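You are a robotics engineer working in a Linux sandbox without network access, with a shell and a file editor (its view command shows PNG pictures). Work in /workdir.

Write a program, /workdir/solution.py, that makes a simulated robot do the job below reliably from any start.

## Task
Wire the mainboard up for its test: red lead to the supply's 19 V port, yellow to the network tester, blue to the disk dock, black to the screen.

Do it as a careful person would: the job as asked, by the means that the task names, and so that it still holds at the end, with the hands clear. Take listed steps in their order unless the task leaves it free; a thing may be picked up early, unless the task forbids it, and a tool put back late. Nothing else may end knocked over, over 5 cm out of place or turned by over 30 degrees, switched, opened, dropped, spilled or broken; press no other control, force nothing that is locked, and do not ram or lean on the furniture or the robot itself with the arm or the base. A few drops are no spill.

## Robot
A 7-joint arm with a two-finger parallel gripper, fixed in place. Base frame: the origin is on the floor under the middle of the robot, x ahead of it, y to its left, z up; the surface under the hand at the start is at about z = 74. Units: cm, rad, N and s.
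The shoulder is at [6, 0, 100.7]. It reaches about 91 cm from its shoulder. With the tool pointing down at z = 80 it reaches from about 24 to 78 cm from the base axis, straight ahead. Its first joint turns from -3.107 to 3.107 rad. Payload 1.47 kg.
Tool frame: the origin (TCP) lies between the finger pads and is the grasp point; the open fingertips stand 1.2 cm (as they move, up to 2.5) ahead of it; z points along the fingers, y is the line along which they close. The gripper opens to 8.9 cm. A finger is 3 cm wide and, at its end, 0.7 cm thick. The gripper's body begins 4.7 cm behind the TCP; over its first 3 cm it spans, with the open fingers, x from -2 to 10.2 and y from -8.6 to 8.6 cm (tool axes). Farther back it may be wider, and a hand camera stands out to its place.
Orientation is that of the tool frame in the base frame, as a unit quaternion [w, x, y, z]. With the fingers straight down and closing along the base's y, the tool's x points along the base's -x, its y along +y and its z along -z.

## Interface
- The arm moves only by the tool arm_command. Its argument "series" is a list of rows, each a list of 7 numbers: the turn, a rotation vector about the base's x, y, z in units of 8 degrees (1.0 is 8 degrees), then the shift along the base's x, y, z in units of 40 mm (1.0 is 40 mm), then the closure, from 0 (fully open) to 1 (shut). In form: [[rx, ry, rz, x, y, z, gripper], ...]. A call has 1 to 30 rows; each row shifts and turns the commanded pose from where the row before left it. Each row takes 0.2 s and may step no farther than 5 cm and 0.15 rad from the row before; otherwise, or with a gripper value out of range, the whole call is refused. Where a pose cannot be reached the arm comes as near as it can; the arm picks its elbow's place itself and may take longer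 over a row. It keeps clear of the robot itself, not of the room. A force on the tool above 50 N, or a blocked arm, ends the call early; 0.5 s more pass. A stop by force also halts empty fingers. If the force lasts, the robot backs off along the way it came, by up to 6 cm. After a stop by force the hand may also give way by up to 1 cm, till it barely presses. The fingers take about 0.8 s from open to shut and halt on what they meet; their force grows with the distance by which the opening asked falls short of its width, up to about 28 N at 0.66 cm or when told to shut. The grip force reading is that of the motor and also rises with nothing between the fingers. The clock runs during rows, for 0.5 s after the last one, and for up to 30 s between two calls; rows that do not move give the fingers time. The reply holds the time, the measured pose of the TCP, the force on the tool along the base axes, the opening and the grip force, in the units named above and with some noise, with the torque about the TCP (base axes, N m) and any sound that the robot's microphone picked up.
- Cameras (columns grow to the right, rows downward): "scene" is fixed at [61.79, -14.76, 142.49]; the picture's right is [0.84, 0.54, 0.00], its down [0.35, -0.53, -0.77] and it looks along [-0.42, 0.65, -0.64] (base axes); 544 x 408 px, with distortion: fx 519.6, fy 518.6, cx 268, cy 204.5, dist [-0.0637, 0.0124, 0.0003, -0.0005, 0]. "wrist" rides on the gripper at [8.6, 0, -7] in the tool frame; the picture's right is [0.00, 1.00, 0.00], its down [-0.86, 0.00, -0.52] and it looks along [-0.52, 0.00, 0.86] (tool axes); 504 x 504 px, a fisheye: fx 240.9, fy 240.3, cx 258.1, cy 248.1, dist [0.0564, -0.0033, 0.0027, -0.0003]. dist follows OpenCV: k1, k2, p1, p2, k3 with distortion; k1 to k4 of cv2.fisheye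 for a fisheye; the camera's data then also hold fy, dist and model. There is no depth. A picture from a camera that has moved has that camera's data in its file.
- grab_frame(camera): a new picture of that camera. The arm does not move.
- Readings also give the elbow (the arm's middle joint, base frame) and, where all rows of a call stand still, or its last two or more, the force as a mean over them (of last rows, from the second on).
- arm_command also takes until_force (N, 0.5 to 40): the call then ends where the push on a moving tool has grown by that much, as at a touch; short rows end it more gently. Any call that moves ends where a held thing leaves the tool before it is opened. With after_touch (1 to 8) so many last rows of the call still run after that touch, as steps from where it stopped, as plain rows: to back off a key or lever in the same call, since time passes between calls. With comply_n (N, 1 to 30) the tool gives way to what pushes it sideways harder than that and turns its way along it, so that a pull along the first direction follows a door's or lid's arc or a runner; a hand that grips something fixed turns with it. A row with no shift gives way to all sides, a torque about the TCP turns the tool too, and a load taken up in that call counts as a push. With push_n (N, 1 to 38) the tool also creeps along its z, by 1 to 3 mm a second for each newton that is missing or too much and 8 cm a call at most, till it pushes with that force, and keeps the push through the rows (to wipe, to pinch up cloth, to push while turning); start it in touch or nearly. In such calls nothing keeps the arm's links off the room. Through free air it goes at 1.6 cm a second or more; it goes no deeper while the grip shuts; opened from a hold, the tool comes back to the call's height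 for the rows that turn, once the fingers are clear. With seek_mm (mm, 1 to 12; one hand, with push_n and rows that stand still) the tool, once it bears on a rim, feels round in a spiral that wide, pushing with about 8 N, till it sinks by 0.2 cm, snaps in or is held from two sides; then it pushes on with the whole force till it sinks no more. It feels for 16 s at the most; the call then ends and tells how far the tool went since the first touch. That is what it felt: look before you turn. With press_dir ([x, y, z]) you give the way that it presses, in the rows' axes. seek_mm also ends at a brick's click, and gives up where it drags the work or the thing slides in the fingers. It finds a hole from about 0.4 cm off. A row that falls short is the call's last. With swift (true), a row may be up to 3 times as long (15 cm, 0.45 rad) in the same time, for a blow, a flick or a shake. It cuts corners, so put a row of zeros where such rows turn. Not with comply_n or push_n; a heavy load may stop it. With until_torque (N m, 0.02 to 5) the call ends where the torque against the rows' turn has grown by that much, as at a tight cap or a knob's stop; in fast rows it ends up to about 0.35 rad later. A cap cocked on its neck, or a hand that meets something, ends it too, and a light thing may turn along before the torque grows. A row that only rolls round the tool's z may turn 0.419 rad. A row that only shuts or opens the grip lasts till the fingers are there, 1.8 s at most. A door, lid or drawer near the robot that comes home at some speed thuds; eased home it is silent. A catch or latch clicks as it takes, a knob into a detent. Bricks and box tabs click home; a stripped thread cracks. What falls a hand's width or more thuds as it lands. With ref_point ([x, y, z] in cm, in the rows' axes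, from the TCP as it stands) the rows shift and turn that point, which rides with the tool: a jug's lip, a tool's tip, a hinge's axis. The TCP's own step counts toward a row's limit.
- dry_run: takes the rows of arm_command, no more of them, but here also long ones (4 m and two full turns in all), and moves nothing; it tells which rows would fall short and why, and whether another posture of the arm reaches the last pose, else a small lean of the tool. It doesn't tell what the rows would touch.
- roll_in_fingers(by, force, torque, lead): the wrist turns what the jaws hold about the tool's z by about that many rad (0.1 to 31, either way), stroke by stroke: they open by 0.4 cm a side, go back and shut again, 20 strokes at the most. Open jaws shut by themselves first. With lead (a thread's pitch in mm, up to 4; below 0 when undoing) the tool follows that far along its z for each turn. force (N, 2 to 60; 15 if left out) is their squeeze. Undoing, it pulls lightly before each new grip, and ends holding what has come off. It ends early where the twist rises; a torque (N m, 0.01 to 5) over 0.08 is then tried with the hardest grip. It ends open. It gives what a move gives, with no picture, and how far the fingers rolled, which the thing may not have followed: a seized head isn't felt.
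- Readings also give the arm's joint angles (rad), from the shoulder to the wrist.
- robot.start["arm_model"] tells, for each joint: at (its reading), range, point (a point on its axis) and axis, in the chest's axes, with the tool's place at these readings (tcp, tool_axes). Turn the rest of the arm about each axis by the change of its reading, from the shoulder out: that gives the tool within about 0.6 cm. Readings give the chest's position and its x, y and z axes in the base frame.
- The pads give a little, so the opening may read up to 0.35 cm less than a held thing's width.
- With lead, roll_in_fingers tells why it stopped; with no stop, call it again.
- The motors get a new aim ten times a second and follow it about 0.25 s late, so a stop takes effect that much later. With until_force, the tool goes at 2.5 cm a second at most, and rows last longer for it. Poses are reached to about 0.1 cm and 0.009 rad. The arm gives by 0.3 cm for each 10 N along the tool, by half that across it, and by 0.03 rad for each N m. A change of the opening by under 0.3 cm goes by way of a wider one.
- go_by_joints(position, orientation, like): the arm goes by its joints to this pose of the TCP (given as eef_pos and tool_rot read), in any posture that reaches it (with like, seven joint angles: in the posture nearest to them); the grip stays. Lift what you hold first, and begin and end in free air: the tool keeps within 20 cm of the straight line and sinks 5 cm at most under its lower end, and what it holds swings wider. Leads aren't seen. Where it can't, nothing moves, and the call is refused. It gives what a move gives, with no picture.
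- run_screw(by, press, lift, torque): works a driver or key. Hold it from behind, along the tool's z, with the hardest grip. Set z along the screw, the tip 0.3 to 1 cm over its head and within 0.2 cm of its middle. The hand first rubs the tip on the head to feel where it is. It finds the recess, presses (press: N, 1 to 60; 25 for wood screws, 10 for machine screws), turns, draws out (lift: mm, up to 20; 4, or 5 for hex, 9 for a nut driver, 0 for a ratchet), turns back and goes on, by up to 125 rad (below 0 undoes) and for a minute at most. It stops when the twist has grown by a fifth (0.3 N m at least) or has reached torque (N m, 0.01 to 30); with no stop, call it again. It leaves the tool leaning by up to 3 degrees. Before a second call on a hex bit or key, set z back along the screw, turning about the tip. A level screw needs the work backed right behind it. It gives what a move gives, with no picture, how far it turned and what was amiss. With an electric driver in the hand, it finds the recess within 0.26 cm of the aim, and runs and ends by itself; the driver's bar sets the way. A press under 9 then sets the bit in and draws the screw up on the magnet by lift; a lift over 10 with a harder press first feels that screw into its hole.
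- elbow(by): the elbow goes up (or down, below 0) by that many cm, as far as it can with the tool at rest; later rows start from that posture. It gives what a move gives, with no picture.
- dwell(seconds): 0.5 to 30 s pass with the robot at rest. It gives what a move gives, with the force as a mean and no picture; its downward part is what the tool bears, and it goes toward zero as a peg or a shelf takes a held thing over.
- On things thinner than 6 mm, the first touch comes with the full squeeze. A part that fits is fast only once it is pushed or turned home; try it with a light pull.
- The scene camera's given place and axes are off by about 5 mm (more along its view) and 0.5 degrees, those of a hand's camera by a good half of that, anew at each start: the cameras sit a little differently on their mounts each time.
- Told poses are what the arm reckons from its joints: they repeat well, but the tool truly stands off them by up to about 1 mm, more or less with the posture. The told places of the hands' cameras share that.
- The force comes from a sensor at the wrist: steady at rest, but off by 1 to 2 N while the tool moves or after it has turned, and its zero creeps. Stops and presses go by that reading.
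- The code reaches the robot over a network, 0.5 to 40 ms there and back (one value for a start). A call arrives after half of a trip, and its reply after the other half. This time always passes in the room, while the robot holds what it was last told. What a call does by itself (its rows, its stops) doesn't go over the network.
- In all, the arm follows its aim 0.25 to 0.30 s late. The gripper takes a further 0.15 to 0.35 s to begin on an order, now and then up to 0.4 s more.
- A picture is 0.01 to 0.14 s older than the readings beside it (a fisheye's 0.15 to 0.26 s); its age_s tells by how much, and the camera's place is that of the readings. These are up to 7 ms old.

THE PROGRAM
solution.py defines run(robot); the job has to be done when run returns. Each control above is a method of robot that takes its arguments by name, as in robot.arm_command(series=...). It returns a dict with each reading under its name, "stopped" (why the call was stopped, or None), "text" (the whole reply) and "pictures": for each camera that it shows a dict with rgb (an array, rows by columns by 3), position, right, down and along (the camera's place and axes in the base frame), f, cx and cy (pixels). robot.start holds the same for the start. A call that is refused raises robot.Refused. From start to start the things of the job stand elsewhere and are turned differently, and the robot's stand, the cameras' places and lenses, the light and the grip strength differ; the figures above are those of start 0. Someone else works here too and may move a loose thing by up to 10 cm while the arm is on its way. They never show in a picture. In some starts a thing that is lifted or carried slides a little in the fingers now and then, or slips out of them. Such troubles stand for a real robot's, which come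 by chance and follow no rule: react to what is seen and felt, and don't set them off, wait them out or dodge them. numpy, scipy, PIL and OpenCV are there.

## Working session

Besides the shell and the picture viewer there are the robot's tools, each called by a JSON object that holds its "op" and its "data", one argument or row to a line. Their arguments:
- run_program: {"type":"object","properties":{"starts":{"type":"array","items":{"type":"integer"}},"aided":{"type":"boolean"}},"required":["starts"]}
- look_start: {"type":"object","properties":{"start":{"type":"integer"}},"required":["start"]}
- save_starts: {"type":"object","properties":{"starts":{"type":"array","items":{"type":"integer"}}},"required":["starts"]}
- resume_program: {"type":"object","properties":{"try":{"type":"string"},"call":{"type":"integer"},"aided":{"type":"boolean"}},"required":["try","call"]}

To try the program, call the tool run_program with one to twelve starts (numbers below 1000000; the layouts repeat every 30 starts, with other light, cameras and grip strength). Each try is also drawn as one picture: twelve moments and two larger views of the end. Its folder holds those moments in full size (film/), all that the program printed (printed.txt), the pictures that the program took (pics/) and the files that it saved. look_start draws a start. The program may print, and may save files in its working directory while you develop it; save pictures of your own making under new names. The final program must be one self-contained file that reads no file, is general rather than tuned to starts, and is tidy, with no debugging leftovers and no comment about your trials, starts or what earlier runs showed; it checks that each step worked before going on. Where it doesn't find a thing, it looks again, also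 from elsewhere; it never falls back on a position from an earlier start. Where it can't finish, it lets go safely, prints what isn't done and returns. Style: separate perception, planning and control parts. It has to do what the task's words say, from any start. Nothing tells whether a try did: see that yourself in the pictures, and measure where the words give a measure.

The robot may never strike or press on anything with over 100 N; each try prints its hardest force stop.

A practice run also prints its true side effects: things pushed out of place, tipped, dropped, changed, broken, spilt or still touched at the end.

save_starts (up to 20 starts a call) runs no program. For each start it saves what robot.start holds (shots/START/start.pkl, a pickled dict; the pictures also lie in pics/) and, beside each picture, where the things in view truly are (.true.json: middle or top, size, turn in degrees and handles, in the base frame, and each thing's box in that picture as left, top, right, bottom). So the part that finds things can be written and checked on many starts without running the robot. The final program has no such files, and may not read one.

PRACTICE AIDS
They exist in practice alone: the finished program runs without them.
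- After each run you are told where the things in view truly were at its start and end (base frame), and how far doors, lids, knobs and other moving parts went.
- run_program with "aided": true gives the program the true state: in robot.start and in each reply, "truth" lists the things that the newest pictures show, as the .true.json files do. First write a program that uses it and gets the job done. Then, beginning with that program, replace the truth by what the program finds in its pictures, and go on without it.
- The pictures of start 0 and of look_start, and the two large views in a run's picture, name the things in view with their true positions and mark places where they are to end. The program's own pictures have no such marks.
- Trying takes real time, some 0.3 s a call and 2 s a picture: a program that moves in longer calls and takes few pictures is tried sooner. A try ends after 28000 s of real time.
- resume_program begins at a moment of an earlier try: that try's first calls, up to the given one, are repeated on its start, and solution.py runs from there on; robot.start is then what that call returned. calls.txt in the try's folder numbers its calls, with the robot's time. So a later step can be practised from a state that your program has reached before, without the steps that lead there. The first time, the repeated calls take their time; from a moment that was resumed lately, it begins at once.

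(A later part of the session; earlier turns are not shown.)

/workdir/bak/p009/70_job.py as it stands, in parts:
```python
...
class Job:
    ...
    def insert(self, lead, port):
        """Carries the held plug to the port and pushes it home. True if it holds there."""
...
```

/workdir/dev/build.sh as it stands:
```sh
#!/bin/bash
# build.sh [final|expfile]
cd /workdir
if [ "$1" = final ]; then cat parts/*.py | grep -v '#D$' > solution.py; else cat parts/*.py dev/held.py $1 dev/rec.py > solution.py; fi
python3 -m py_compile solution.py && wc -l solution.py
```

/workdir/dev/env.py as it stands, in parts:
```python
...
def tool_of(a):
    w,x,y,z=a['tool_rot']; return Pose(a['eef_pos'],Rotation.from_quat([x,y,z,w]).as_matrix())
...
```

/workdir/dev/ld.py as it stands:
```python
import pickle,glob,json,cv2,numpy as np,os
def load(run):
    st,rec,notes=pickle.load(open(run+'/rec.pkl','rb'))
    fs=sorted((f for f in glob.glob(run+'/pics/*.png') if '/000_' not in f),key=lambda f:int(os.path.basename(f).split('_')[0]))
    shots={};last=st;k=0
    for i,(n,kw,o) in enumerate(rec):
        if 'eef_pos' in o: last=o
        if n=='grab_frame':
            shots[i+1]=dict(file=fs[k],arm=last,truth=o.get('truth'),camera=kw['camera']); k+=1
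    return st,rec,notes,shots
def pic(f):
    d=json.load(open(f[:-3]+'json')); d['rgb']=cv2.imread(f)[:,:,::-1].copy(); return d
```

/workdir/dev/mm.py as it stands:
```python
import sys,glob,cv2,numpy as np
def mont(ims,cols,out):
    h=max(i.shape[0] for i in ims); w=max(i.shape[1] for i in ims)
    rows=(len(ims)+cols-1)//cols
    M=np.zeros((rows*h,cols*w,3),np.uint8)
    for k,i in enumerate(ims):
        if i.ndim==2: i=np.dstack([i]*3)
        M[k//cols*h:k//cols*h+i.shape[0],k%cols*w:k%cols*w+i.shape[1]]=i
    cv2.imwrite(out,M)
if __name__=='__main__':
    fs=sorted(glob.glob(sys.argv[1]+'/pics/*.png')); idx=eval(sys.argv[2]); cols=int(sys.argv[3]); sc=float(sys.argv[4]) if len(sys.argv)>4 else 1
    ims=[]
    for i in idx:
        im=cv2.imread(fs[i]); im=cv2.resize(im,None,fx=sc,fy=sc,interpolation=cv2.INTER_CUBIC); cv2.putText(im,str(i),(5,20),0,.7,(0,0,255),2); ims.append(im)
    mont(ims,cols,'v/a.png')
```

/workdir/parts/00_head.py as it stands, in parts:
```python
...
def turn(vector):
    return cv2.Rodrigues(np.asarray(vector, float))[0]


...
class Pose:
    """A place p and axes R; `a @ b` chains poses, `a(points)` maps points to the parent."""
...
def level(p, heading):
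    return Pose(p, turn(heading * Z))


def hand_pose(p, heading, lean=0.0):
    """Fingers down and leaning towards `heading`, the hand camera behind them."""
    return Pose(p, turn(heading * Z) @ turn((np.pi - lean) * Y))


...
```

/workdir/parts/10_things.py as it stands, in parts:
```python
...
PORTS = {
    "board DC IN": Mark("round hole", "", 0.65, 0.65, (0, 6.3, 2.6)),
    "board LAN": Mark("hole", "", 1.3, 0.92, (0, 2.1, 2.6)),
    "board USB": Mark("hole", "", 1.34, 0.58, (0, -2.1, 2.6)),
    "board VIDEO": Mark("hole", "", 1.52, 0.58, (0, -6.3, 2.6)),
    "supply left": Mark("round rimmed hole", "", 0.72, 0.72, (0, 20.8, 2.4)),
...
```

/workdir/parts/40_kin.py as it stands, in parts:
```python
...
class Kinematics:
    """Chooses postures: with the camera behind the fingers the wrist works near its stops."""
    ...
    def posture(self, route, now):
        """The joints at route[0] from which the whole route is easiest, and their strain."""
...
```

```bash
cd /workdir && cat parts/20_see.py parts/30_plugs.py
```

```text
# ======================================================================================
# Perception
# ======================================================================================


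def sample(image, pixels, method=cv2.INTER_LINEAR, outside=0):
    pixels = np.asarray(pixels, np.float32)
    return cv2.remap(image, pixels[..., 0], pixels[..., 1], method, borderValue=outside)


def peak_offset(before, at, after):
    return np.clip((before - after) / np.minimum(2 * (before - 2 * at + after), -1e-9), -1, 1)


class Picture:
    """An image with its lens and place; a hand camera's also knows the tool's pose."""

    def __init__(self, data, tool=None, mount=None, opening=None):
        self.rgb = np.asarray(data["rgb"], np.float32)
        self.grey = self.rgb.mean(axis=2)
        self.focal = np.array([data["f"], data.get("fy", data["f"])])
        self.centre = np.array([data["cx"], data["cy"]])
        self.dist = np.array(data.get("dist", np.zeros(5)), float)
        self.fisheye = data.get("model") == "fisheye"
        axes = Rotation.from_matrix(np.array([data["right"], data["down"], data["along"]]).T)
        self.tool = tool or Pose()
        self.mount = mount or self.tool.inverse() @ Pose(data["position"], axes.as_matrix())
        self.opening = opening
        self.clear = np.ones(self.grey.shape, np.uint8)
        if opening is not None:
            self.hide_hand()

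    @property
    def pose(self):
        return self.tool @ self.mount

    def lens(self, points):
        """Pixels of points given in the camera's axes."""
        k, side, depth = self.dist, points[..., :2], points[..., 2:]
        radius = np.linalg.norm(side, axis=-1, keepdims=True) + 1e-12
        if self.fisheye:
            t = np.arctan2(radius, depth)
            bent = t * np.polyval([*k[3::-1], 1], t * t)
        else:
            t = radius / np.maximum(depth, 1e-3)
            bent = t * np.polyval([k[4], k[1], k[0], 1], np.minimum(t * t, 1))
        return np.clip(side / radius * bent * self.focal + self.centre, -9999, 9999)

    def pixels(self, points):
        return self.lens(self.pose.inverse()(points))

    def hand_pixels(self, points):
        return self.lens(self.mount.inverse()(points))

    def hide_hand(self):
        rows, columns = np.indices(self.clear.shape)
        self.clear[np.hypot(columns - self.centre[0], rows - self.centre[1]) > 1.14 * self.focal[0]] = 0
        self.clear[int(self.hand_pixels([2.2, 0, -4.4])[1]):] = 0
        half, end = self.opening / 2, finger_reach(self.opening)
        for side in (1, -1):
            for reach, thick, low, high in ((1.55, 0.8, -0.1, 2.2), (1.55, 1.4, 1.8, 4.5), (1.9, 2.2, 3.9, 6), (1.9, 4.2, 5.2, 7)):
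                corners = [(x, side * (half + y), end - z) for x in (-reach, reach) for y in (-0.03, thick) for z in (low, high)]
                cv2.fillConvexPoly(self.clear, cv2.convexHull(self.hand_pixels(corners).round().astype(np.int32)), 0)


# ---- The bench ------------------------------------------------------------------------


def find_mat(pictures):
    """The bench frame, roughly, from the blue mat's outline on the brown table; or None."""
    cell, size = 0.5, 360
    columns, rows = np.meshgrid(np.arange(size), np.arange(size))
    ground = np.stack([columns * cell - 60, rows * cell - 80, np.full(rows.shape, TABLE_HEIGHT)], axis=-1)
    slopes = np.zeros((size, size, 2), np.float32)
    for picture in pictures:
        smooth = cv2.GaussianBlur(picture.rgb, (0, 0), 0.8) + 12
        blueness = np.where(picture.clear, np.log(smooth[..., 2] / smooth[..., 0]), np.nan)
        top = cv2.GaussianBlur(sample(blueness, picture.pixels(ground), outside=np.nan), (5, 5), 1.0)
        slope = np.nan_to_num(np.stack(np.gradient(top)[::-1], axis=-1)) / 0.15
        slopes += slope / np.maximum(1, np.linalg.norm(slope, axis=-1, keepdims=True)) / len(pictures)
    spectrum = np.fft.rfft2(slopes, axes=(0, 1))
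    run_along, one = np.linspace(-1, 1, 80), np.ones(80)
    outline = np.vstack([np.c_[-one, run_along], np.c_[one, run_along], np.c_[run_along, one], np.c_[run_along, -one]])
    inward = np.repeat([[1, 0], [-1, 0], [0, -1], [0, 1]], 80, axis=0)
    best, mat = 0.3, None
    for heading in np.radians(np.arange(0, 180, 1.5)):
        axes = turn(heading * Z)[:2, :2].T
        cells = np.round(outline * MAT_SIZE / 2 @ axes / cell).astype(int) % size
        kernel = np.zeros_like(slopes)
        np.add.at(kernel, (cells[:, 1], cells[:, 0]), inward @ axes / len(outline))
        score = np.fft.irfft2((spectrum * np.conj(np.fft.rfft2(kernel, axes=(0, 1)))).sum(axis=-1))
        if score.max() > best:
            middle = ground.reshape(-1, 3)[score.argmax()]
            best, mat = score.max(), level(middle, heading + np.pi * (axes[0] @ middle[:2] < 0))
    return mat and mat @ Pose(-MAT_MIDDLE * X)


MARK_CELL = 0.04


@lru_cache(maxsize=None)
def draw_mark(mark):
    """A port or a label as seen from straight ahead."""
    columns, rows = (2 * round((size / 2 + 0.24) / MARK_CELL) + 1 for size in (mark.width, mark.height))
    x, y = np.meshgrid(*((np.arange(4 * n) - (4 * n - 1) / 2) * MARK_CELL / 4 for n in (columns, rows)))
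    if mark.text:
        page = cv2.putText(np.zeros((200, 800), np.uint8), mark.text, (20, 140), cv2.FONT_HERSHEY_SIMPLEX, 4, 255, 15)
        left, top, width, height = cv2.boundingRect(page)
        ink = sample(page, np.dstack([left + (x / mark.width + 0.5) * width, top + (y / mark.height + 0.5) * height]))
        drawing = ink if mark.style == "light" else 255 - ink
    else:
        if "round" in mark.style:
            distance = np.hypot(x, y) - mark.width / 2
        else:
            distance = np.maximum(abs(x) - mark.width / 2, abs(y) - mark.height / 2)
        rim, face = {"hole": (0.5, 1), "rimmed hole": (1, 0.55), "rim": (1, 0.15)}[mark.style.replace("round ", "")]
        drawing = np.select([distance < -0.04, distance < 0.04], [0, rim], face)
    return cv2.resize(drawing.astype(np.float32), (columns, rows), interpolation=cv2.INTER_AREA)


def match_mark(picture, bench, mark, reach):
    """Seeks a mark within `reach` of its place on the device's front: (pixel, likeness)."""
    drawing, margin = draw_mark(mark), int(reach / MARK_CELL)
    rows, columns = np.array(drawing.shape) + 2 * margin
    right, down = np.meshgrid(np.arange(columns) - (columns - 1) / 2, np.arange(rows) - (rows - 1) / 2)
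    pixels = picture.pixels(bench(mark.place - MARK_CELL * (right[..., None] * Y + down[..., None] * Z)))
    middle = pixels[rows // 2:, columns // 2:]
    across, upright = np.linalg.norm([middle[0, 1] - middle[0, 0], middle[1, 0] - middle[0, 0]], axis=1)
    core = pixels[margin:-margin, margin:-margin]
    if min(across, upright) < 7 * MARK_CELL or not sample(picture.clear, core, cv2.INTER_NEAREST).all():
        return None, 0.0
    blurred = cv2.GaussianBlur(drawing, (0, 0), 0.8 / across, sigmaY=0.8 / upright)
    likeness = cv2.matchTemplate(sample(picture.grey, pixels, cv2.INTER_CUBIC), blurred, cv2.TM_CCOEFF_NORMED)
    row, column = np.unravel_index(likeness.argmax(), likeness.shape)
    if not (0 < row < 2 * margin and 0 < column < 2 * margin):
        return None, 0.0
    down = row - margin + peak_offset(*likeness[row - 1:row + 2, column])
    right = column - margin + peak_offset(*likeness[row, column - 1:column + 2])
    return picture.pixels(bench(mark.place - MARK_CELL * (right * Y + down * Z))), likeness[row, column]


def find_marks(picture, bench, marks, reach):
    """The marks that the picture shows: their places on the bench and their pixels."""
    matches = [(mark.place, *match_mark(picture, bench, mark, reach)) for mark in marks]
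    found = [(*place, *pixel) for place, pixel, likeness in matches if likeness > 0.68]
    return np.hsplit(np.reshape(found, (-1, 5)), [3])


def finger_outline(opening):
    """Points on the fingers' edges in the tool frame, a step along each, and a step outwards."""
    half, end = opening / 2, finger_reach(opening)
    wide, thick = FINGER_HALF_WIDTH, FINGER_THICKNESS
    edges = [((1.1, 0, -0.13), (-1.1, 0, -0.13), Z, 10),
             ((-wide, 0, -0.5), (-wide, 0, -3.0), -X, 12),
             ((wide, 0.35, 0), (wide, 0.55, 0), Z, 4),
             ((wide, thick, -0.2), (wide, thick, -1.1), Y, 8)]
    outline = [[(p + step + [0, half, end]) * [1, side, 1] for step in (0, 0.01 * unit(np.subtract(b, a)), 0.01 * out)]
               for side in (1, -1) for a, b, out, count in edges for p in np.linspace(a, b, count)]
    return np.array(outline).swapaxes(0, 1)


def find_fingers(pictures, mount, reach):
    """Where the dark fingers end in pictures taken at one opening: (points, pixels, normals)."""
    outline = finger_outline(pictures[0].opening)
    pixels, along, outward = pictures[0].lens(mount.inverse()(outline))
    normals = unit((along - pixels)[:, ::-1] * [1, -1])
    normals *= np.sign(((outward - pixels) * normals).sum(axis=1, keepdims=True))
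    grey = cv2.GaussianBlur(np.mean([picture.grey for picture in pictures], axis=0), (0, 0), 0.7)

    def contrast(places):
        inner, outer = (sample(grey, places + way * normals, cv2.INTER_CUBIC) for way in (-0.8, 0.8))
        return outer - inner

    shifts = np.mgrid[-reach:reach + 1, -reach:reach + 1].reshape(2, -1).T
    scores = np.minimum(contrast(pixels + shifts[:, None]), 30)
    for finger in np.split(np.arange(len(pixels)), 2):
        pixels[finger] += shifts[scores[:, finger].sum(axis=1).argmax()]
    steps = np.arange(-3, 3.01, 0.25)
    profile = contrast(pixels + steps[:, None, None] * normals)
    weight = np.maximum(profile - 0.6 * profile.max(axis=0), 1e-9)
    pixels += (steps @ weight / weight.sum(axis=0))[:, None] * normals
    sharp = profile.max(axis=0) > 8
    return outline[0][sharp], pixels[sharp], normals[sharp]


def calibrate(pictures, bench):
    """Fits the bench's pose and the hand camera's mount to the marks and the open fingers."""
    told = mount = pictures[0].mount
    values = np.r_[bench.p, bench.heading, np.zeros(6)]
    for marks, reach, finger_reach_px in ((LABELS, 1.6, 24), (MARKS, 0.4, 3), (MARKS, 0.25, 0)):
        seen = [(picture, *find_marks(picture, bench, marks, reach)) for picture in pictures]
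        count = sum(len(places) for _, places, _ in seen)
        if count < 8:
            return None
        edge_points, edge_pixels, normals = find_fingers(pictures, mount, finger_reach_px)

        def poses(v):
            return level(v[:3], v[3]), told @ Pose(v[4:7], turn(v[7:]))

        def misfit(v):
            place, camera = poses(v)
            on_marks = [(p.lens(((p.tool @ camera).inverse() @ place)(places)) - pixels).ravel() for p, places, pixels in seen]
            on_fingers = ((pictures[0].lens(camera.inverse()(edge_points)) - edge_pixels) * normals).sum(axis=1)
            return np.concatenate(on_marks + [2 * on_fingers, v[4:7], v[7:] * 80])

        fit = least_squares(misfit, values, loss="soft_l1", f_scale=0.5, x_scale="jac")
        values = fit.x
        bench, mount = poses(values)
        for picture in pictures:
            picture.mount = mount
    log("calib", count, values, np.median(abs(fit.fun[:2 * count])), len(normals), np.median(abs(fit.fun[2 * count:])) / 2)  #D
    return (bench, mount) if np.median(abs(fit.fun[:2 * count])) < 0.6 else None


def find_19_volt_port(pictures, bench):
    """Reads the labels over the supply's two ports."""
    def reads_19(port):
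        place = tuple(PORTS[port].place + LABEL_OVER_PORT)
        likeness = np.array([[match_mark(picture, bench, Mark("light", text, 2.2, 0.8, place), 0.2)[1]
                              for text in ("19 V", "12 V")] for picture in pictures])
        legible = likeness[likeness.min(axis=1) > 0.5]
        log("19V", port, legible.tolist())  #D
        return (legible @ [1, -1]).sum() / max(len(legible), 1)

    return max(("supply left", "supply right"), key=reads_19)


# ---- The leads ------------------------------------------------------------------------


def ramp(values, low, high):
    return np.clip((values - low) / (high - low), 0, 1)


class View:
    """A picture with, for each lead, a map of how much each pixel has its colour."""

    def __init__(self, picture, bench):
        self.picture = picture
        on_mat = picture.pixels(bench(sheet(np.arange(-26, -1, 0.5), np.arange(-24, 24, 0.5))))
        colours = sample(picture.rgb, on_mat)[sample(picture.clear, on_mat, cv2.INTER_NEAREST) > 0]
        mat = np.median(colours if len(colours) else picture.rgb[picture.clear > 0], axis=0)
        self.relative = picture.rgb / mat
        r, g, b = cv2.split(cv2.GaussianBlur(self.relative, (0, 0), 0.6) + 0.03)
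        self.maps = {"red": ramp((r - g) / (r + g), 0.25, 0.42),
                     "yellow": ramp((g - b) / (g + b), 0.2, 0.36),
                     "blue": ramp((b - r) / (b + r), 0.14, 0.32)}
        light = np.maximum(cv2.blur(cv2.morphologyEx(b, cv2.MORPH_CLOSE, np.ones((49, 49))), (15, 15)), 0.75)
        warmth = (r - b) / (r + b)
        dark = ramp(b / np.minimum(light, 1.2) - 1.5 * np.clip(warmth, -0.04, 0.1), 0.55, 0.38)
        self.maps["black"] = dark * ramp(warmth, 0.23, 0.16) * ramp(sum(self.maps.values()), 0.6, 0.1)
        self.any_lead = np.minimum(sum(self.maps.values()), 1)


def clutter(views, points, but=None):
    """How surely each point lies in a lead (other than `but`): it has to in every view that shows it."""
    unseen = 2
    seen = [sample(np.where(view.picture.clear, view.any_lead - (view.maps[but.colour] if but else 0), unseen),
                   view.picture.pixels(points), cv2.INTER_NEAREST, unseen) for view in views]
    return np.min(seen, axis=0) % unseen


def outside_hull(corners, points):
    """Signed distance of points from the corners' convex hull, in a plane."""
    hull = corners[cv2.convexHull(corners.astype(np.float32), returnPoints=False)[:, 0]]
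    normals = unit((np.roll(hull, -1, axis=0) - hull)[:, ::-1] * [1, -1])
    return (points @ normals.T - (hull * normals).sum(axis=1)).max(axis=-1)


BOOT = np.array([(-BODY_LENGTH - back, radius * np.cos(angle), radius * np.sin(angle))
                 for back, radius in ((0, 0.36), (BOOT_LENGTH + 0.4, 0.18)) for angle in np.arange(12) * np.pi / 6])
PLUG_MIDDLE = Pose(-BODY_LENGTH / 2 * X)


def outlines(lead, points, eye):
    """How far level points lie outside the body and the boot as seen from `eye` (plug frame)."""
    body = grid([-BODY_LENGTH + 0.03, -0.03], [-1, 1], [-1, 1]) * [1, lead.width / 2 - 0.03, lead.height / 2 - 0.03]
    return [outside_hull((eye + (part - eye) * eye[2] / (eye[2] - part[:, 2:]))[:, :2], points[..., :2]) for part in (body, BOOT)]


def plug_zones(lead, points, eye):
    """Masks of the body, the boot, and the ground behind, before, left and right of the body."""
    body, boot = outlines(lead, points, eye)
    along, across = points[..., 0], points[..., 1]
    around = (body > 0.25) & (body < 0.8) & (boot > 0.25)
    rear, front = along < -BODY_LENGTH, along > 0
    beside = around & ~rear & ~front
    return np.array([body < -0.08, (boot < 0) & (body > 0.2), around & rear, around & front, beside & (across > 0), beside & (across < 0)])


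def plug_likeness(body, boot, rear, front, left, right):
    """Up to 1, from the colour's share in each zone; the lead's other plug may lie along one side."""
    return body - 0.35 * (1 - boot) - 0.45 * rear - 0.3 * front - 0.6 * np.minimum(left, right) - 0.1 * np.maximum(left, right)


def fit_plug(view, lead, plug):
    """Shifts and turns a plug till its outline fits its colour: (pose, likeness)."""
    picture, own = view.picture, view.maps[lead.colour]
    shown = (picture.clear * (view.any_lead - own < 0.5)).astype(np.float32)
    evidence = shown * (own - 0.5)
    for cell, steps, twist in ((0.1, 7, 0.06), (0.04, 4, 0.02)):
        points = sheet(np.arange(-4.4 - steps * cell, 1.3 + steps * cell, cell), np.arange(-2.2 - steps * cell, 2.2 + steps * cell, cell))
        core = points[steps:-steps, steps:-steps]
        away = np.minimum(*outlines(lead, core, plug.inverse()(picture.pose.p)))
        pattern = (-np.tanh(away / 0.1) * ramp(abs(away), 0.7, 0.3)).astype(np.float32)
        turned = [plug @ level(PLUG_MIDDLE.p, step * twist) @ PLUG_MIDDLE.inverse() for step in range(-4, 5)]
        scores = np.array([cv2.matchTemplate(sample(evidence, picture.pixels(pose(points))), pattern, cv2.TM_CCORR) for pose in turned])
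        best, x, y = np.unravel_index(scores.argmax(), scores.shape)
        plug = turned[best] @ Pose([(x - steps) * cell, (y - steps) * cell, 0])
    pixels = picture.pixels(plug(core))
    zones = plug_zones(lead, core, plug.inverse()(picture.pose.p)) * np.maximum(sample(shown, pixels), 0.35)
    return plug, plug_likeness(*(zones * (sample(evidence, pixels) + 0.5)).sum(axis=(1, 2)) / (zones.sum(axis=(1, 2)) + 1))


def trace_cable(view, lead, plug, length=10):
    """Poses along the cable, one for each cm from the boot's end on, with x towards the plug."""
    colour = view.maps[lead.colour] * view.picture.clear
    bends = np.radians(np.arange(-39, 40, 3))
    ahead = grid(-np.linspace(0.4, 1.6, 9), [-0.1, 0, 0.1], 0)
    poses, missing = [plug @ Pose([-BODY_LENGTH - BOOT_LENGTH, 0, 0.4 - lead.height / 2])], 0
    while len(poses) <= length and missing < 2:
        ways = [poses[-1] @ level((0, 0, 0), bend) for bend in bends]
        seen = sample(colour, view.picture.pixels([way(ahead) for way in ways])).mean(axis=1)
        poses.append(ways[np.argmax(seen - 0.3 * bends ** 2)] @ Pose(-X))
        missing = missing + 1 if seen.max() < 0.3 else 0
    return poses[:len(poses) - missing]


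def guess_plugs(view, bench, lead):
    """The poses on the table at which the lead's colour has most nearly a plug's shape."""
    cell, own = 0.15, view.maps[lead.colour]
    ground = sheet(np.arange(-31, 4, cell), np.arange(-30, 30, cell), lead.height / 2)
    top = sample((0.7 * own + 0.3 * view.any_lead) * view.picture.clear, view.picture.pixels(bench(ground)))
    top[in_device(ground, 0.15) | (ground[..., 0] < TABLE_EDGE)] = 0
    span, headings = np.arange(-21, 22) * cell, np.arange(24) * np.pi / 12
    kernels = [plug_zones(lead, PLUG_MIDDLE(sheet(span, span) @ turn(heading * Z)), 99 * Z) for heading in headings]
    scores = np.array([plug_likeness(*(cv2.filter2D(top, -1, zone / zone.sum()) for zone in zones)) for zones in kernels])
    peaks = np.argwhere((scores == maximum_filter(scores, (5, 9, 9), mode="wrap")) & (scores > 0.25))
    return [bench @ level(ground[x, y], headings[way]) @ PLUG_MIDDLE.inverse()
            for way, x, y in peaks[np.argsort(-scores[tuple(peaks.T)])[:7]]]


Sighting = namedtuple("Sighting", "plug likeness")


def find_plugs(view, bench, lead, seated):
    """Sightings of the lead's plugs on the table, the surest first; `seated` are its ports that hold one."""
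    eye = view.picture.pose.p

    def sight(guess):
        plug, likeness = fit_plug(view, lead, guess)
        return Sighting(plug, likeness - 0.2 * ramp(len(trace_cable(view, lead, plug, 6)), 6, 1))

    def is_loose(plug):
        middle = plug(PLUG_MIDDLE.p)
        past_seated = [np.cross(bench(PLUG_MIDDLE(PORTS[port].place)) - eye, unit(middle - eye)) for port in seated]
        ends = (bench.inverse() @ plug)([-2 * X, lead.tip_length * X])
        return ends[0, 0] > TABLE_EDGE and not in_device(ends, -0.5).any() and all(np.linalg.norm(miss) > 0.9 for miss in past_seated)

    distinct = []
    for sighting in sorted(map(sight, guess_plugs(view, bench, lead)), key=lambda sighting: -sighting.likeness):
        offsets = [(other.plug.inverse() @ sighting.plug)(PLUG_MIDDLE.p) + 2 * X for other in distinct]
        if sighting.likeness > 0.33 and all((abs(offset[:2]) > [2.8, 0.75 * lead.width]).any() for offset in offsets):
            distinct.append(sighting)
            is_loose(sighting.plug) and log("cand", lead.colour, bench.inverse()(sighting.plug.p)[:2], round(np.degrees(wrap(sighting.plug.heading - bench.heading))), sighting.likeness, truly(lead, sighting.plug))  #D
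    return [sighting for sighting in distinct if is_loose(sighting.plug)][:2 - len(seated)]


# ---- Plugs in their ports -------------------------------------------------------------


def seated_share(view, bench, lead, port):
    """How much of the place of a plug in the port shows the lead's colour."""
    points = np.vstack([grid(np.linspace(-2.6, -1.4, 5), [-0.25, 0.25], 0.2), grid(np.linspace(-4.0, -3.2, 10), 0, 0)])
    pixels = view.picture.pixels(bench(points + PORTS[port].place))[None]
    return sample(cv2.dilate(view.maps[lead.colour], np.ones((3, 3))), pixels).mean()


def plug_drift(earlier, later, bench, lead, port):
    """How far the plug in the port has shifted between two pictures from one place (bench axes)."""
    cell, steps = 0.03, 30
    reach = lead.width / 2 + 0.25 + steps * cell
    points = sheet(np.arange(-4.4 - steps * cell, -0.9 + steps * cell, cell), np.arange(-reach, reach, cell)) + PORTS[port].place
    then, now = (sample(np.sqrt(picture.rgb), picture.pixels(bench(points)), cv2.INTER_CUBIC) for picture in (earlier, later))
    likeness = cv2.matchTemplate(now, then[steps:-steps, steps:-steps], cv2.TM_CCOEFF_NORMED)
    log("drift", port, (np.array(np.unravel_index(likeness.argmax(), likeness.shape)) - steps) * cell, likeness.max())  #D
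    return (np.r_[np.unravel_index(likeness.argmax(), likeness.shape), steps] - steps) * cell
```

```bash
cd /workdir && cat dev/rec.py dev/held.py dev/sum.py dev/lg.sh dev/rep.py; ls runs dev shots | head -150
```

```text
# ---- development recorder
import pickle as _pk, time as _tm, traceback as _tb
_LOG=open('log.txt','w')
np.set_printoptions(suppress=True,precision=3,linewidth=200)
_REC=[]
def log(*a):
    print(f'[{len(_REC)}]',*[round(float(x),3) if isinstance(x,(float,np.floating)) else x for x in a],file=_LOG,flush=True)
_NOTES=[]
def keep(tag,**k):
    _NOTES.append((len(_REC),tag,{a:((b.p,b.R) if isinstance(b,Pose) else b) for a,b in k.items()}))
_TRUTH=[[]]
def truly(lead,plug):
    ts=[t for t in _TRUTH[0] if t['name']==lead.colour+' plug']
    if not ts: return ''
    c=plug((ts[0]['size'][2]/2-4)*X); t=min(ts,key=lambda t:np.linalg.norm(c-t['centre']))
    return f"true: d{(plug.R.T@(t['centre']-c)).round(2)} yaw {np.degrees(wrap(np.radians(t['yaw']+90)-plug.heading)):.0f} tilt {t.get('tilt')} h {np.diff(t['foot_top_z'])[0]:.1f}"
class _Rob:
    def __init__(s,r): s._r=r; s.start=r.start; s.Refused=r.Refused
    def __getattr__(s,n):
        def f(**k):
            try: o=getattr(s._r,n)(**k)
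            except s._r.Refused as e:
                log('REFUSED',n,str(e)); raise
            _REC.append((n,k,{a:b for a,b in o.items() if a!='pictures'}))
            if o.get('truth') and n=='grab_frame': _TRUTH[0]=o['truth']
            if 'eef_pos' in o:
                known=('clock','eef_pos','tool_rot','ft_force','mean force','moment','width','grasp_force','joint angles','elbow','chest','joints allow')
                ex=[l for l in o['text'].split('\n') if not l.startswith(known)]
                d=np.array(k['series'])[:,3:6].sum(0)*4 if 'series' in k else np.zeros(3)
                Q=turn(-np.pi/4*Z)
                log('   .',n[:3],'t',o['clock'],'d',(Q@d).round(2),'p',(Q@o['eef_pos']).round(2),'F',(Q@o.get('mean force',o['ft_force'])).round(1),'M',(Q@o['moment']).round(2),'w',o['width'],'q3,7',o['joint angles'][2],o['joint angles'][6],{a:b for a,b in k.items() if a in('until_force','push_n','seek_mm','comply_n')} or '',' | '.join(x.split(';')[0] for x in ex).replace('the force on the tool changed by as much as was asked','force'))
            return o
        return f
_run=run
def run(robot):
    try: _run(_Rob(robot))
    except Exception:
        log(_tb.format_exc()); raise
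    finally:
        log('cpu',_tm.process_time())
        _pk.dump(({a:b for a,b in robot.start.items() if a!='pictures'},_REC,_NOTES),open('rec.pkl','wb'))


ROUNDED_EDGES = np.array([-0.15, 0.2])


def held_edges(picture, lead, held):
    """How far ahead of where `held` has them the body's rear and front edges are seen."""
    xs = np.arange(-65, 81) * 0.03

    def rise(x, ys, z):
        colours = sample(picture.rgb, picture.hand_pixels(held(sheet(x + xs, ys, z))), cv2.INTER_CUBIC).mean(axis=1)
        darkest = np.log(np.maximum(colours.min(axis=1), 0) + 8)
        return np.pad(darkest[6:] - darkest[:-6], 3)

    flank = np.linspace(0.42, lead.width / 2 - 0.08, 4)
    rear = -rise(-BODY_LENGTH, np.r_[flank, -flank], -lead.height / 2)
    front = np.tanh(rise(0, np.linspace(-0.3, 0.3, 7) * lead.tip_width, lead.height / 2) / 0.8)
    tip = round((lead.tip_length - 0.55 * (lead.height - lead.tip_height)) / 0.03)
    tip_end = np.max([np.roll(abs(front), -step) for step in range(tip - 8, tip + 2)], axis=0)
    on_body = np.max([np.roll(abs(front), step) for step in range(9, 45)], axis=0)
    window = abs(xs) < 1.2
    return xs[window][[rear[window].argmax(), (front + 0.5 * tip_end - 0.7 * on_body)[window].argmax()]] + ROUNDED_EDGES


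import sys,re,glob,numpy as np
for d in sorted(glob.glob(f'runs/{sys.argv[1]}*'),key=lambda d:int(d.split('start')[1])):
    L=open(d+'/log.txt').read().split('\n'); print('==',d[5:],'seated',sum('SEATED' in l for l in L),[l for l in open(d+'/printed.txt') if l[:3] not in('Don','The')][:3])
    last=None
    for l in L:
        l=re.sub(r'\s+',' ',l); w=l.split(' ')
        if len(w)<2: continue
        if w[1]=='hover': who=' '.join(w[2:5])
        if w[1]=='take': tk=w[2:4]
        if w[1] in('SETBACK','REFUSED','Traceback','NOTE'): print(' ',l[:150],'|',who,*tk)
        if w[1]=='park' and 'None' not in who: print(' ',l[:90],'|',who,*tk)
        elif w[1]=='park': print(' ',w[0],'prepark',who.split()[0],*tk)
        if w[1]=='.' and re.search('limit|short|block|left|slid|thud|pop|gave|drag',l): print(' ',w[0],l[l.index(' w '):][:220])
        if w[1] in('held','stage'):
            e=np.array(re.findall(r'\[ ?([-\d.]+) ([-\d.]+) ?\]',l)[0],float)
            if abs(e[1])>.25 or (w[1]=='stage' and abs(e-last)[1]>.13): print(' ',l[:150])
            last=e
        if w[1]=='seek' and 'snap' not in l: print(' ',l)
#!/bin/bash
# lg.sh 010_38 from to
awk -v a=$2 -v b=$3 '{n=substr($1,2)+0} n>=a&&n<=b' runs/${1/_/_start}/log.txt | sed 's/  */ /g; s/\[ /[/g; s/ \]/]/g; s/ q3,7 [-0-9.]* [-0-9.]*//; s/ \. arm t [0-9.]*//' | cut -c1-${4:-260}
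def rep(f,*pairs):
    s=open(f).read()
    for a,b in pairs:
        assert s.count(a)==1,(f,a,s.count(a)); s=s.replace(a,b)
    open(f,'w').write(s)
dev:
ba.pkl
ba.py
ba2.pkl
ba2.py
build.sh
cal.pkl
cam.py
det008.pkl
det009.pkl
env.py
exp1.py
exp2.py
exp3.py
exp4.py
exp5.py
held.py
ld.py
lg.sh
mat.py
mm.py
mont.py
mot.py
o.py
r1.py
r2.py
r3.py
rec.py
rep.py
seat.py
sum.py
t.py
t10.py
t2.py
t3.py
t4.py
t5.py
t6.py
t7.py
t8.py
t9.py
tr.py
z.py
zz.py

runs:
002_start1
003_start0
004_start0
004_start1
004_start11
004_start16
004_start18
004_start2
004_start4
004_start8
005_start0
005_start14
005_start7
006_start7
007_start7
008_start0
008_start1
008_start2
008_start3
008_start4
008_start5
009_start10
009_start11
009_start12
009_start13
009_start14
009_start15
009_start16
009_start30
009_start31
009_start6
009_start8
009_start9
010_start17
010_start18
010_start19
010_start37
010_start38
010_start40
010_start42
010_start46
011_start32
011_start33
011_start68
011_start70
012_start34
012_start35
012_start36
012_start39

shots:
0
1
10
11
12
13
14
15
16
17
18
19
2
3
4
5
6
7
8
9
```

```bash
cd /workdir && cat dev/env.py; dev/build.sh && cat > dev/t11.py <<'E'
import sys,pickle,numpy as np,time
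sys.path.insert(0,'.')
src=''.join(open(f).read() for f in sorted(__import__('glob').glob('parts/*.py')))
exec('\n'.join(l for l in src.split('\n') if not l.endswith('#D')))
np.set_printoptions(suppress=True,precision=2,linewidth=200)
st=pickle.load(open('shots/8/start.pkl','rb'))
K=Kinematics(st); now=np.array(st['joint angles'])
print(K.points, K.tool.p)
for o in [(59.7,-7.8),(64.7,2.2),(64.7,12.2),(69.7,-7.8),(69.7,-12.8),(69.7,2.2),(69.7,7.2),(69.7,12.2),(74.7,2.2),(74.7,12.2)]:
    B=level(turn(np.pi/4*Z)@[*o,74],np.pi/4)
    for port in ['supply left','tester LAN','screen VIDEO']:
        home=B@Pose(PORTS[port].place)
        r=[]
        for lean in (0,0.08,0.16,0.24):
            h=hand_pose(home([-1.5,0,2]),home.heading,lean+0.05)
            q=K.posture([h],now)[0]; q2=K.posture([h@Pose(-6*Z)],now)[0]
            r+=[q[3],q2[3]]
        print(o,port,np.array(r))
E
python3 dev/t11.py
```

```text
import sys,glob; sys.path.insert(0,'dev')
from ld import *
from mm import mont
for _f in sorted(glob.glob('parts/*.py')): exec(compile(open(_f).read(),_f,'exec'))
np.set_printoptions(suppress=True,precision=3,linewidth=200)
VERB=[True]
def log(*a):
    if VERB[0]: print(*[round(float(x),3) if isinstance(x,(float,np.floating)) else x for x in a])
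def keep(*a,**k): pass
def tool_of(a):
    w,x,y,z=a['tool_rot']; return Pose(a['eef_pos'],Rotation.from_quat([x,y,z,w]).as_matrix())
def P_(s,mount=None): return Picture(pic(s['file']),tool_of(s['arm']),mount,s['arm']['width'])
def truly(*a): return ''
1321 solution.py
[[  5.99   0.01 100.68]
 [  5.99   0.01 100.68]
 [  1.66  -5.02 129.22]
 [  5.87  -2.1  130.37]
 [ 34.45  18.15 132.85]
 [ 34.45  18.15 132.85]
 [ 40.6   22.62 123.16]] [ 40.6   22.63 108.18]
(59.7, -7.8) supply left [1.89 1.87 1.97 1.98 2.04 2.07 2.11 2.17]
(59.7, -7.8) tester LAN [1.84 1.79 1.93 1.91 2.01 2.02 2.09 2.12]
(59.7, -7.8) screen VIDEO [1.65 1.6  1.74 1.72 1.83 1.84 1.91 1.94]
(64.7, 2.2) supply left [1.45 1.43 1.55 1.56 1.64 1.68 1.72 1.79]
(64.7, 2.2) tester LAN [1.45 1.4  1.56 1.55 1.66 1.68 1.75 1.79]
(64.7, 2.2) screen VIDEO [1.55 1.51 1.66 1.64 1.76 1.77 1.84 1.88]
(64.7, 12.2) supply left [1.09 1.06 1.22 1.24 1.33 1.38 1.43 1.5 ]
(64.7, 12.2) tester LAN [1.19 1.13 1.32 1.3  1.43 1.45 1.53 1.58]
(64.7, 12.2) screen VIDEO [1.62 1.57 1.73 1.72 1.82 1.84 1.91 1.95]
(69.7, -7.8) supply left [1.37 1.35 1.48 1.51 1.59 1.63 1.68 1.75]
(69.7, -7.8) tester LAN [1.28 1.22 1.41 1.4  1.53 1.55 1.63 1.68]
(69.7, -7.8) screen VIDEO [1.   0.93 1.17 1.16 1.31 1.33 1.42 1.48]
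(69.7, -12.8) supply left [1.44 1.43 1.55 1.57 1.65 1.7  1.74 1.81]
(69.7, -12.8) tester LAN [1.31 1.26 1.44 1.43 1.56 1.58 1.66 1.71]
(69.7, -12.8) screen VIDEO [0.76 0.64 1.   0.99 1.16 1.19 1.29 1.35]
(69.7, 2.2) supply left [1.12 1.09 1.26 1.28 1.38 1.43 1.48 1.55]
(69.7, 2.2) tester LAN [1.11 1.04 1.26 1.24 1.39 1.41 1.5  1.55]
(69.7, 2.2) screen VIDEO [1.24 1.18 1.37 1.36 1.49 1.52 1.6  1.65]
(69.7, 7.2) supply left [0.89 0.86 1.08 1.1  1.22 1.27 1.33 1.41]
(69.7, 7.2) tester LAN [0.95 0.87 1.13 1.11 1.27 1.29 1.39 1.44]
(69.7, 7.2) screen VIDEO [1.29 1.24 1.42 1.41 1.55 1.56 1.64 1.69]
(69.7, 12.2) supply left [0.31 0.26 0.78 0.82 0.99 1.06 1.13 1.23]
(69.7, 12.2) tester LAN [0.65 0.4  0.93 0.91 1.11 1.14 1.25 1.3 ]
(69.7, 12.2) screen VIDEO [1.32 1.27 1.45 1.44 1.57 1.59 1.66 1.71]
(74.7, 2.2) supply left [0.3  0.24 0.79 0.84 1.01 1.09 1.16 1.26]
(74.7, 2.2) tester LAN [0.2  0.65 0.77 0.75 1.01 1.05 1.17 1.24]
(74.7, 2.2) screen VIDEO [0.69 0.5  0.98 0.96 1.15 1.19 1.29 1.36]
(74.7, 12.2) supply left [ 1.9  -0.04  0.65  0.93  0.78  0.22  0.5   0.8 ]
(74.7, 12.2) tester LAN [1.4  1.59 1.09 0.06 0.3  0.4  0.79 0.91]
(74.7, 12.2) screen VIDEO [0.87 0.78 1.08 1.07 1.24 1.28 1.37 1.44]
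```

```bash
cd /workdir && cat > dev/t12.py <<'E'
exec(open('dev/env.py').read())
import pickle
st,rec,notes=pickle.load(open('runs/010_start38/rec.pkl','rb'))
K=Kinematics(st); Q=turn(-np.pi/4*Z)
print(K.low,K.high)
for i,(n,k,o) in enumerate(rec):
    if 'joint angles' in o and o['joint angles'][3]<0.85:
        T=tool_of(o); q=np.array(o['joint angles'])
        print(i+1,n,(Q@T.p).round(1),'lean',round((Q@T.R[:,2])[0],3),q.round(2),K.posture([T],q)[0].round(2)[[2,3]],(o['stopped'] or '')[:90])
E
python3 dev/t12.py
```

```text
[-3.054 -2.025 -3.054 -0.052 -3.054 -1.658 -3.054] [3.054 2.059 3.054 3.159 3.054 3.107 3.054]
46 arm_command [68.  28.  78.6] lean -0.029 [ 1.23  1.29  0.1   0.52 -0.1   1.37 -2.65] [-0.    0.54] stopped in row 10: it sank and bears again, or is held from two sides; the commanded pose 
47 arm_command [68.  28.  78.6] lean -0.029 [ 1.23  1.29  0.1   0.52 -0.1   1.38 -2.65] [-0.    0.54] 
48 arm_command [68.  28.  78.6] lean -0.026 [ 1.22  1.26  0.1   0.56 -0.1   1.35 -2.65] [-0.    0.58] 
49 arm_command [68.  28.  78.6] lean -0.03 [ 1.23  1.28  0.1   0.53 -0.1   1.36 -2.65] [-0.    0.55] 
50 arm_command [68.  28.  78.6] lean -0.03 [ 1.23  1.28  0.1   0.53 -0.1   1.36 -2.65] [-0.    0.55] 
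51 arm_command [67.8 27.9 84.5] lean -0.022 [ 1.24  1.25  0.08  0.41 -0.08  1.51 -2.66] [-0.   0.5] 
140 arm_command [70.5 20.4 83.4] lean -0.054 [ 1.12  1.23  0.07  0.48 -0.05  1.48 -2.78] [0.  0.5] stopped in row 10: it sank and bears again, or is held from two sides; the commanded pose 
141 arm_command [70.5 20.4 83.4] lean -0.054 [ 1.12  1.23  0.07  0.48 -0.05  1.48 -2.77] [0.  0.5] 
142 arm_command [70.5 20.4 83.4] lean -0.05 [ 1.12  1.2   0.07  0.53 -0.06  1.46 -2.77] [0.   0.55] 
143 arm_command [70.5 20.4 83.4] lean -0.052 [ 1.12  1.22  0.07  0.5  -0.06  1.48 -2.77] [0.   0.52] 
144 arm_command [70.5 20.4 83.4] lean -0.052 [ 1.12  1.22  0.07  0.5  -0.06  1.48 -2.77] [0.   0.52] 
145 arm_command [70.3 20.3 86.4] lean -0.046 [ 1.13  1.2   0.04  0.45 -0.02  1.53 -2.78] [0.  0.5] 
```

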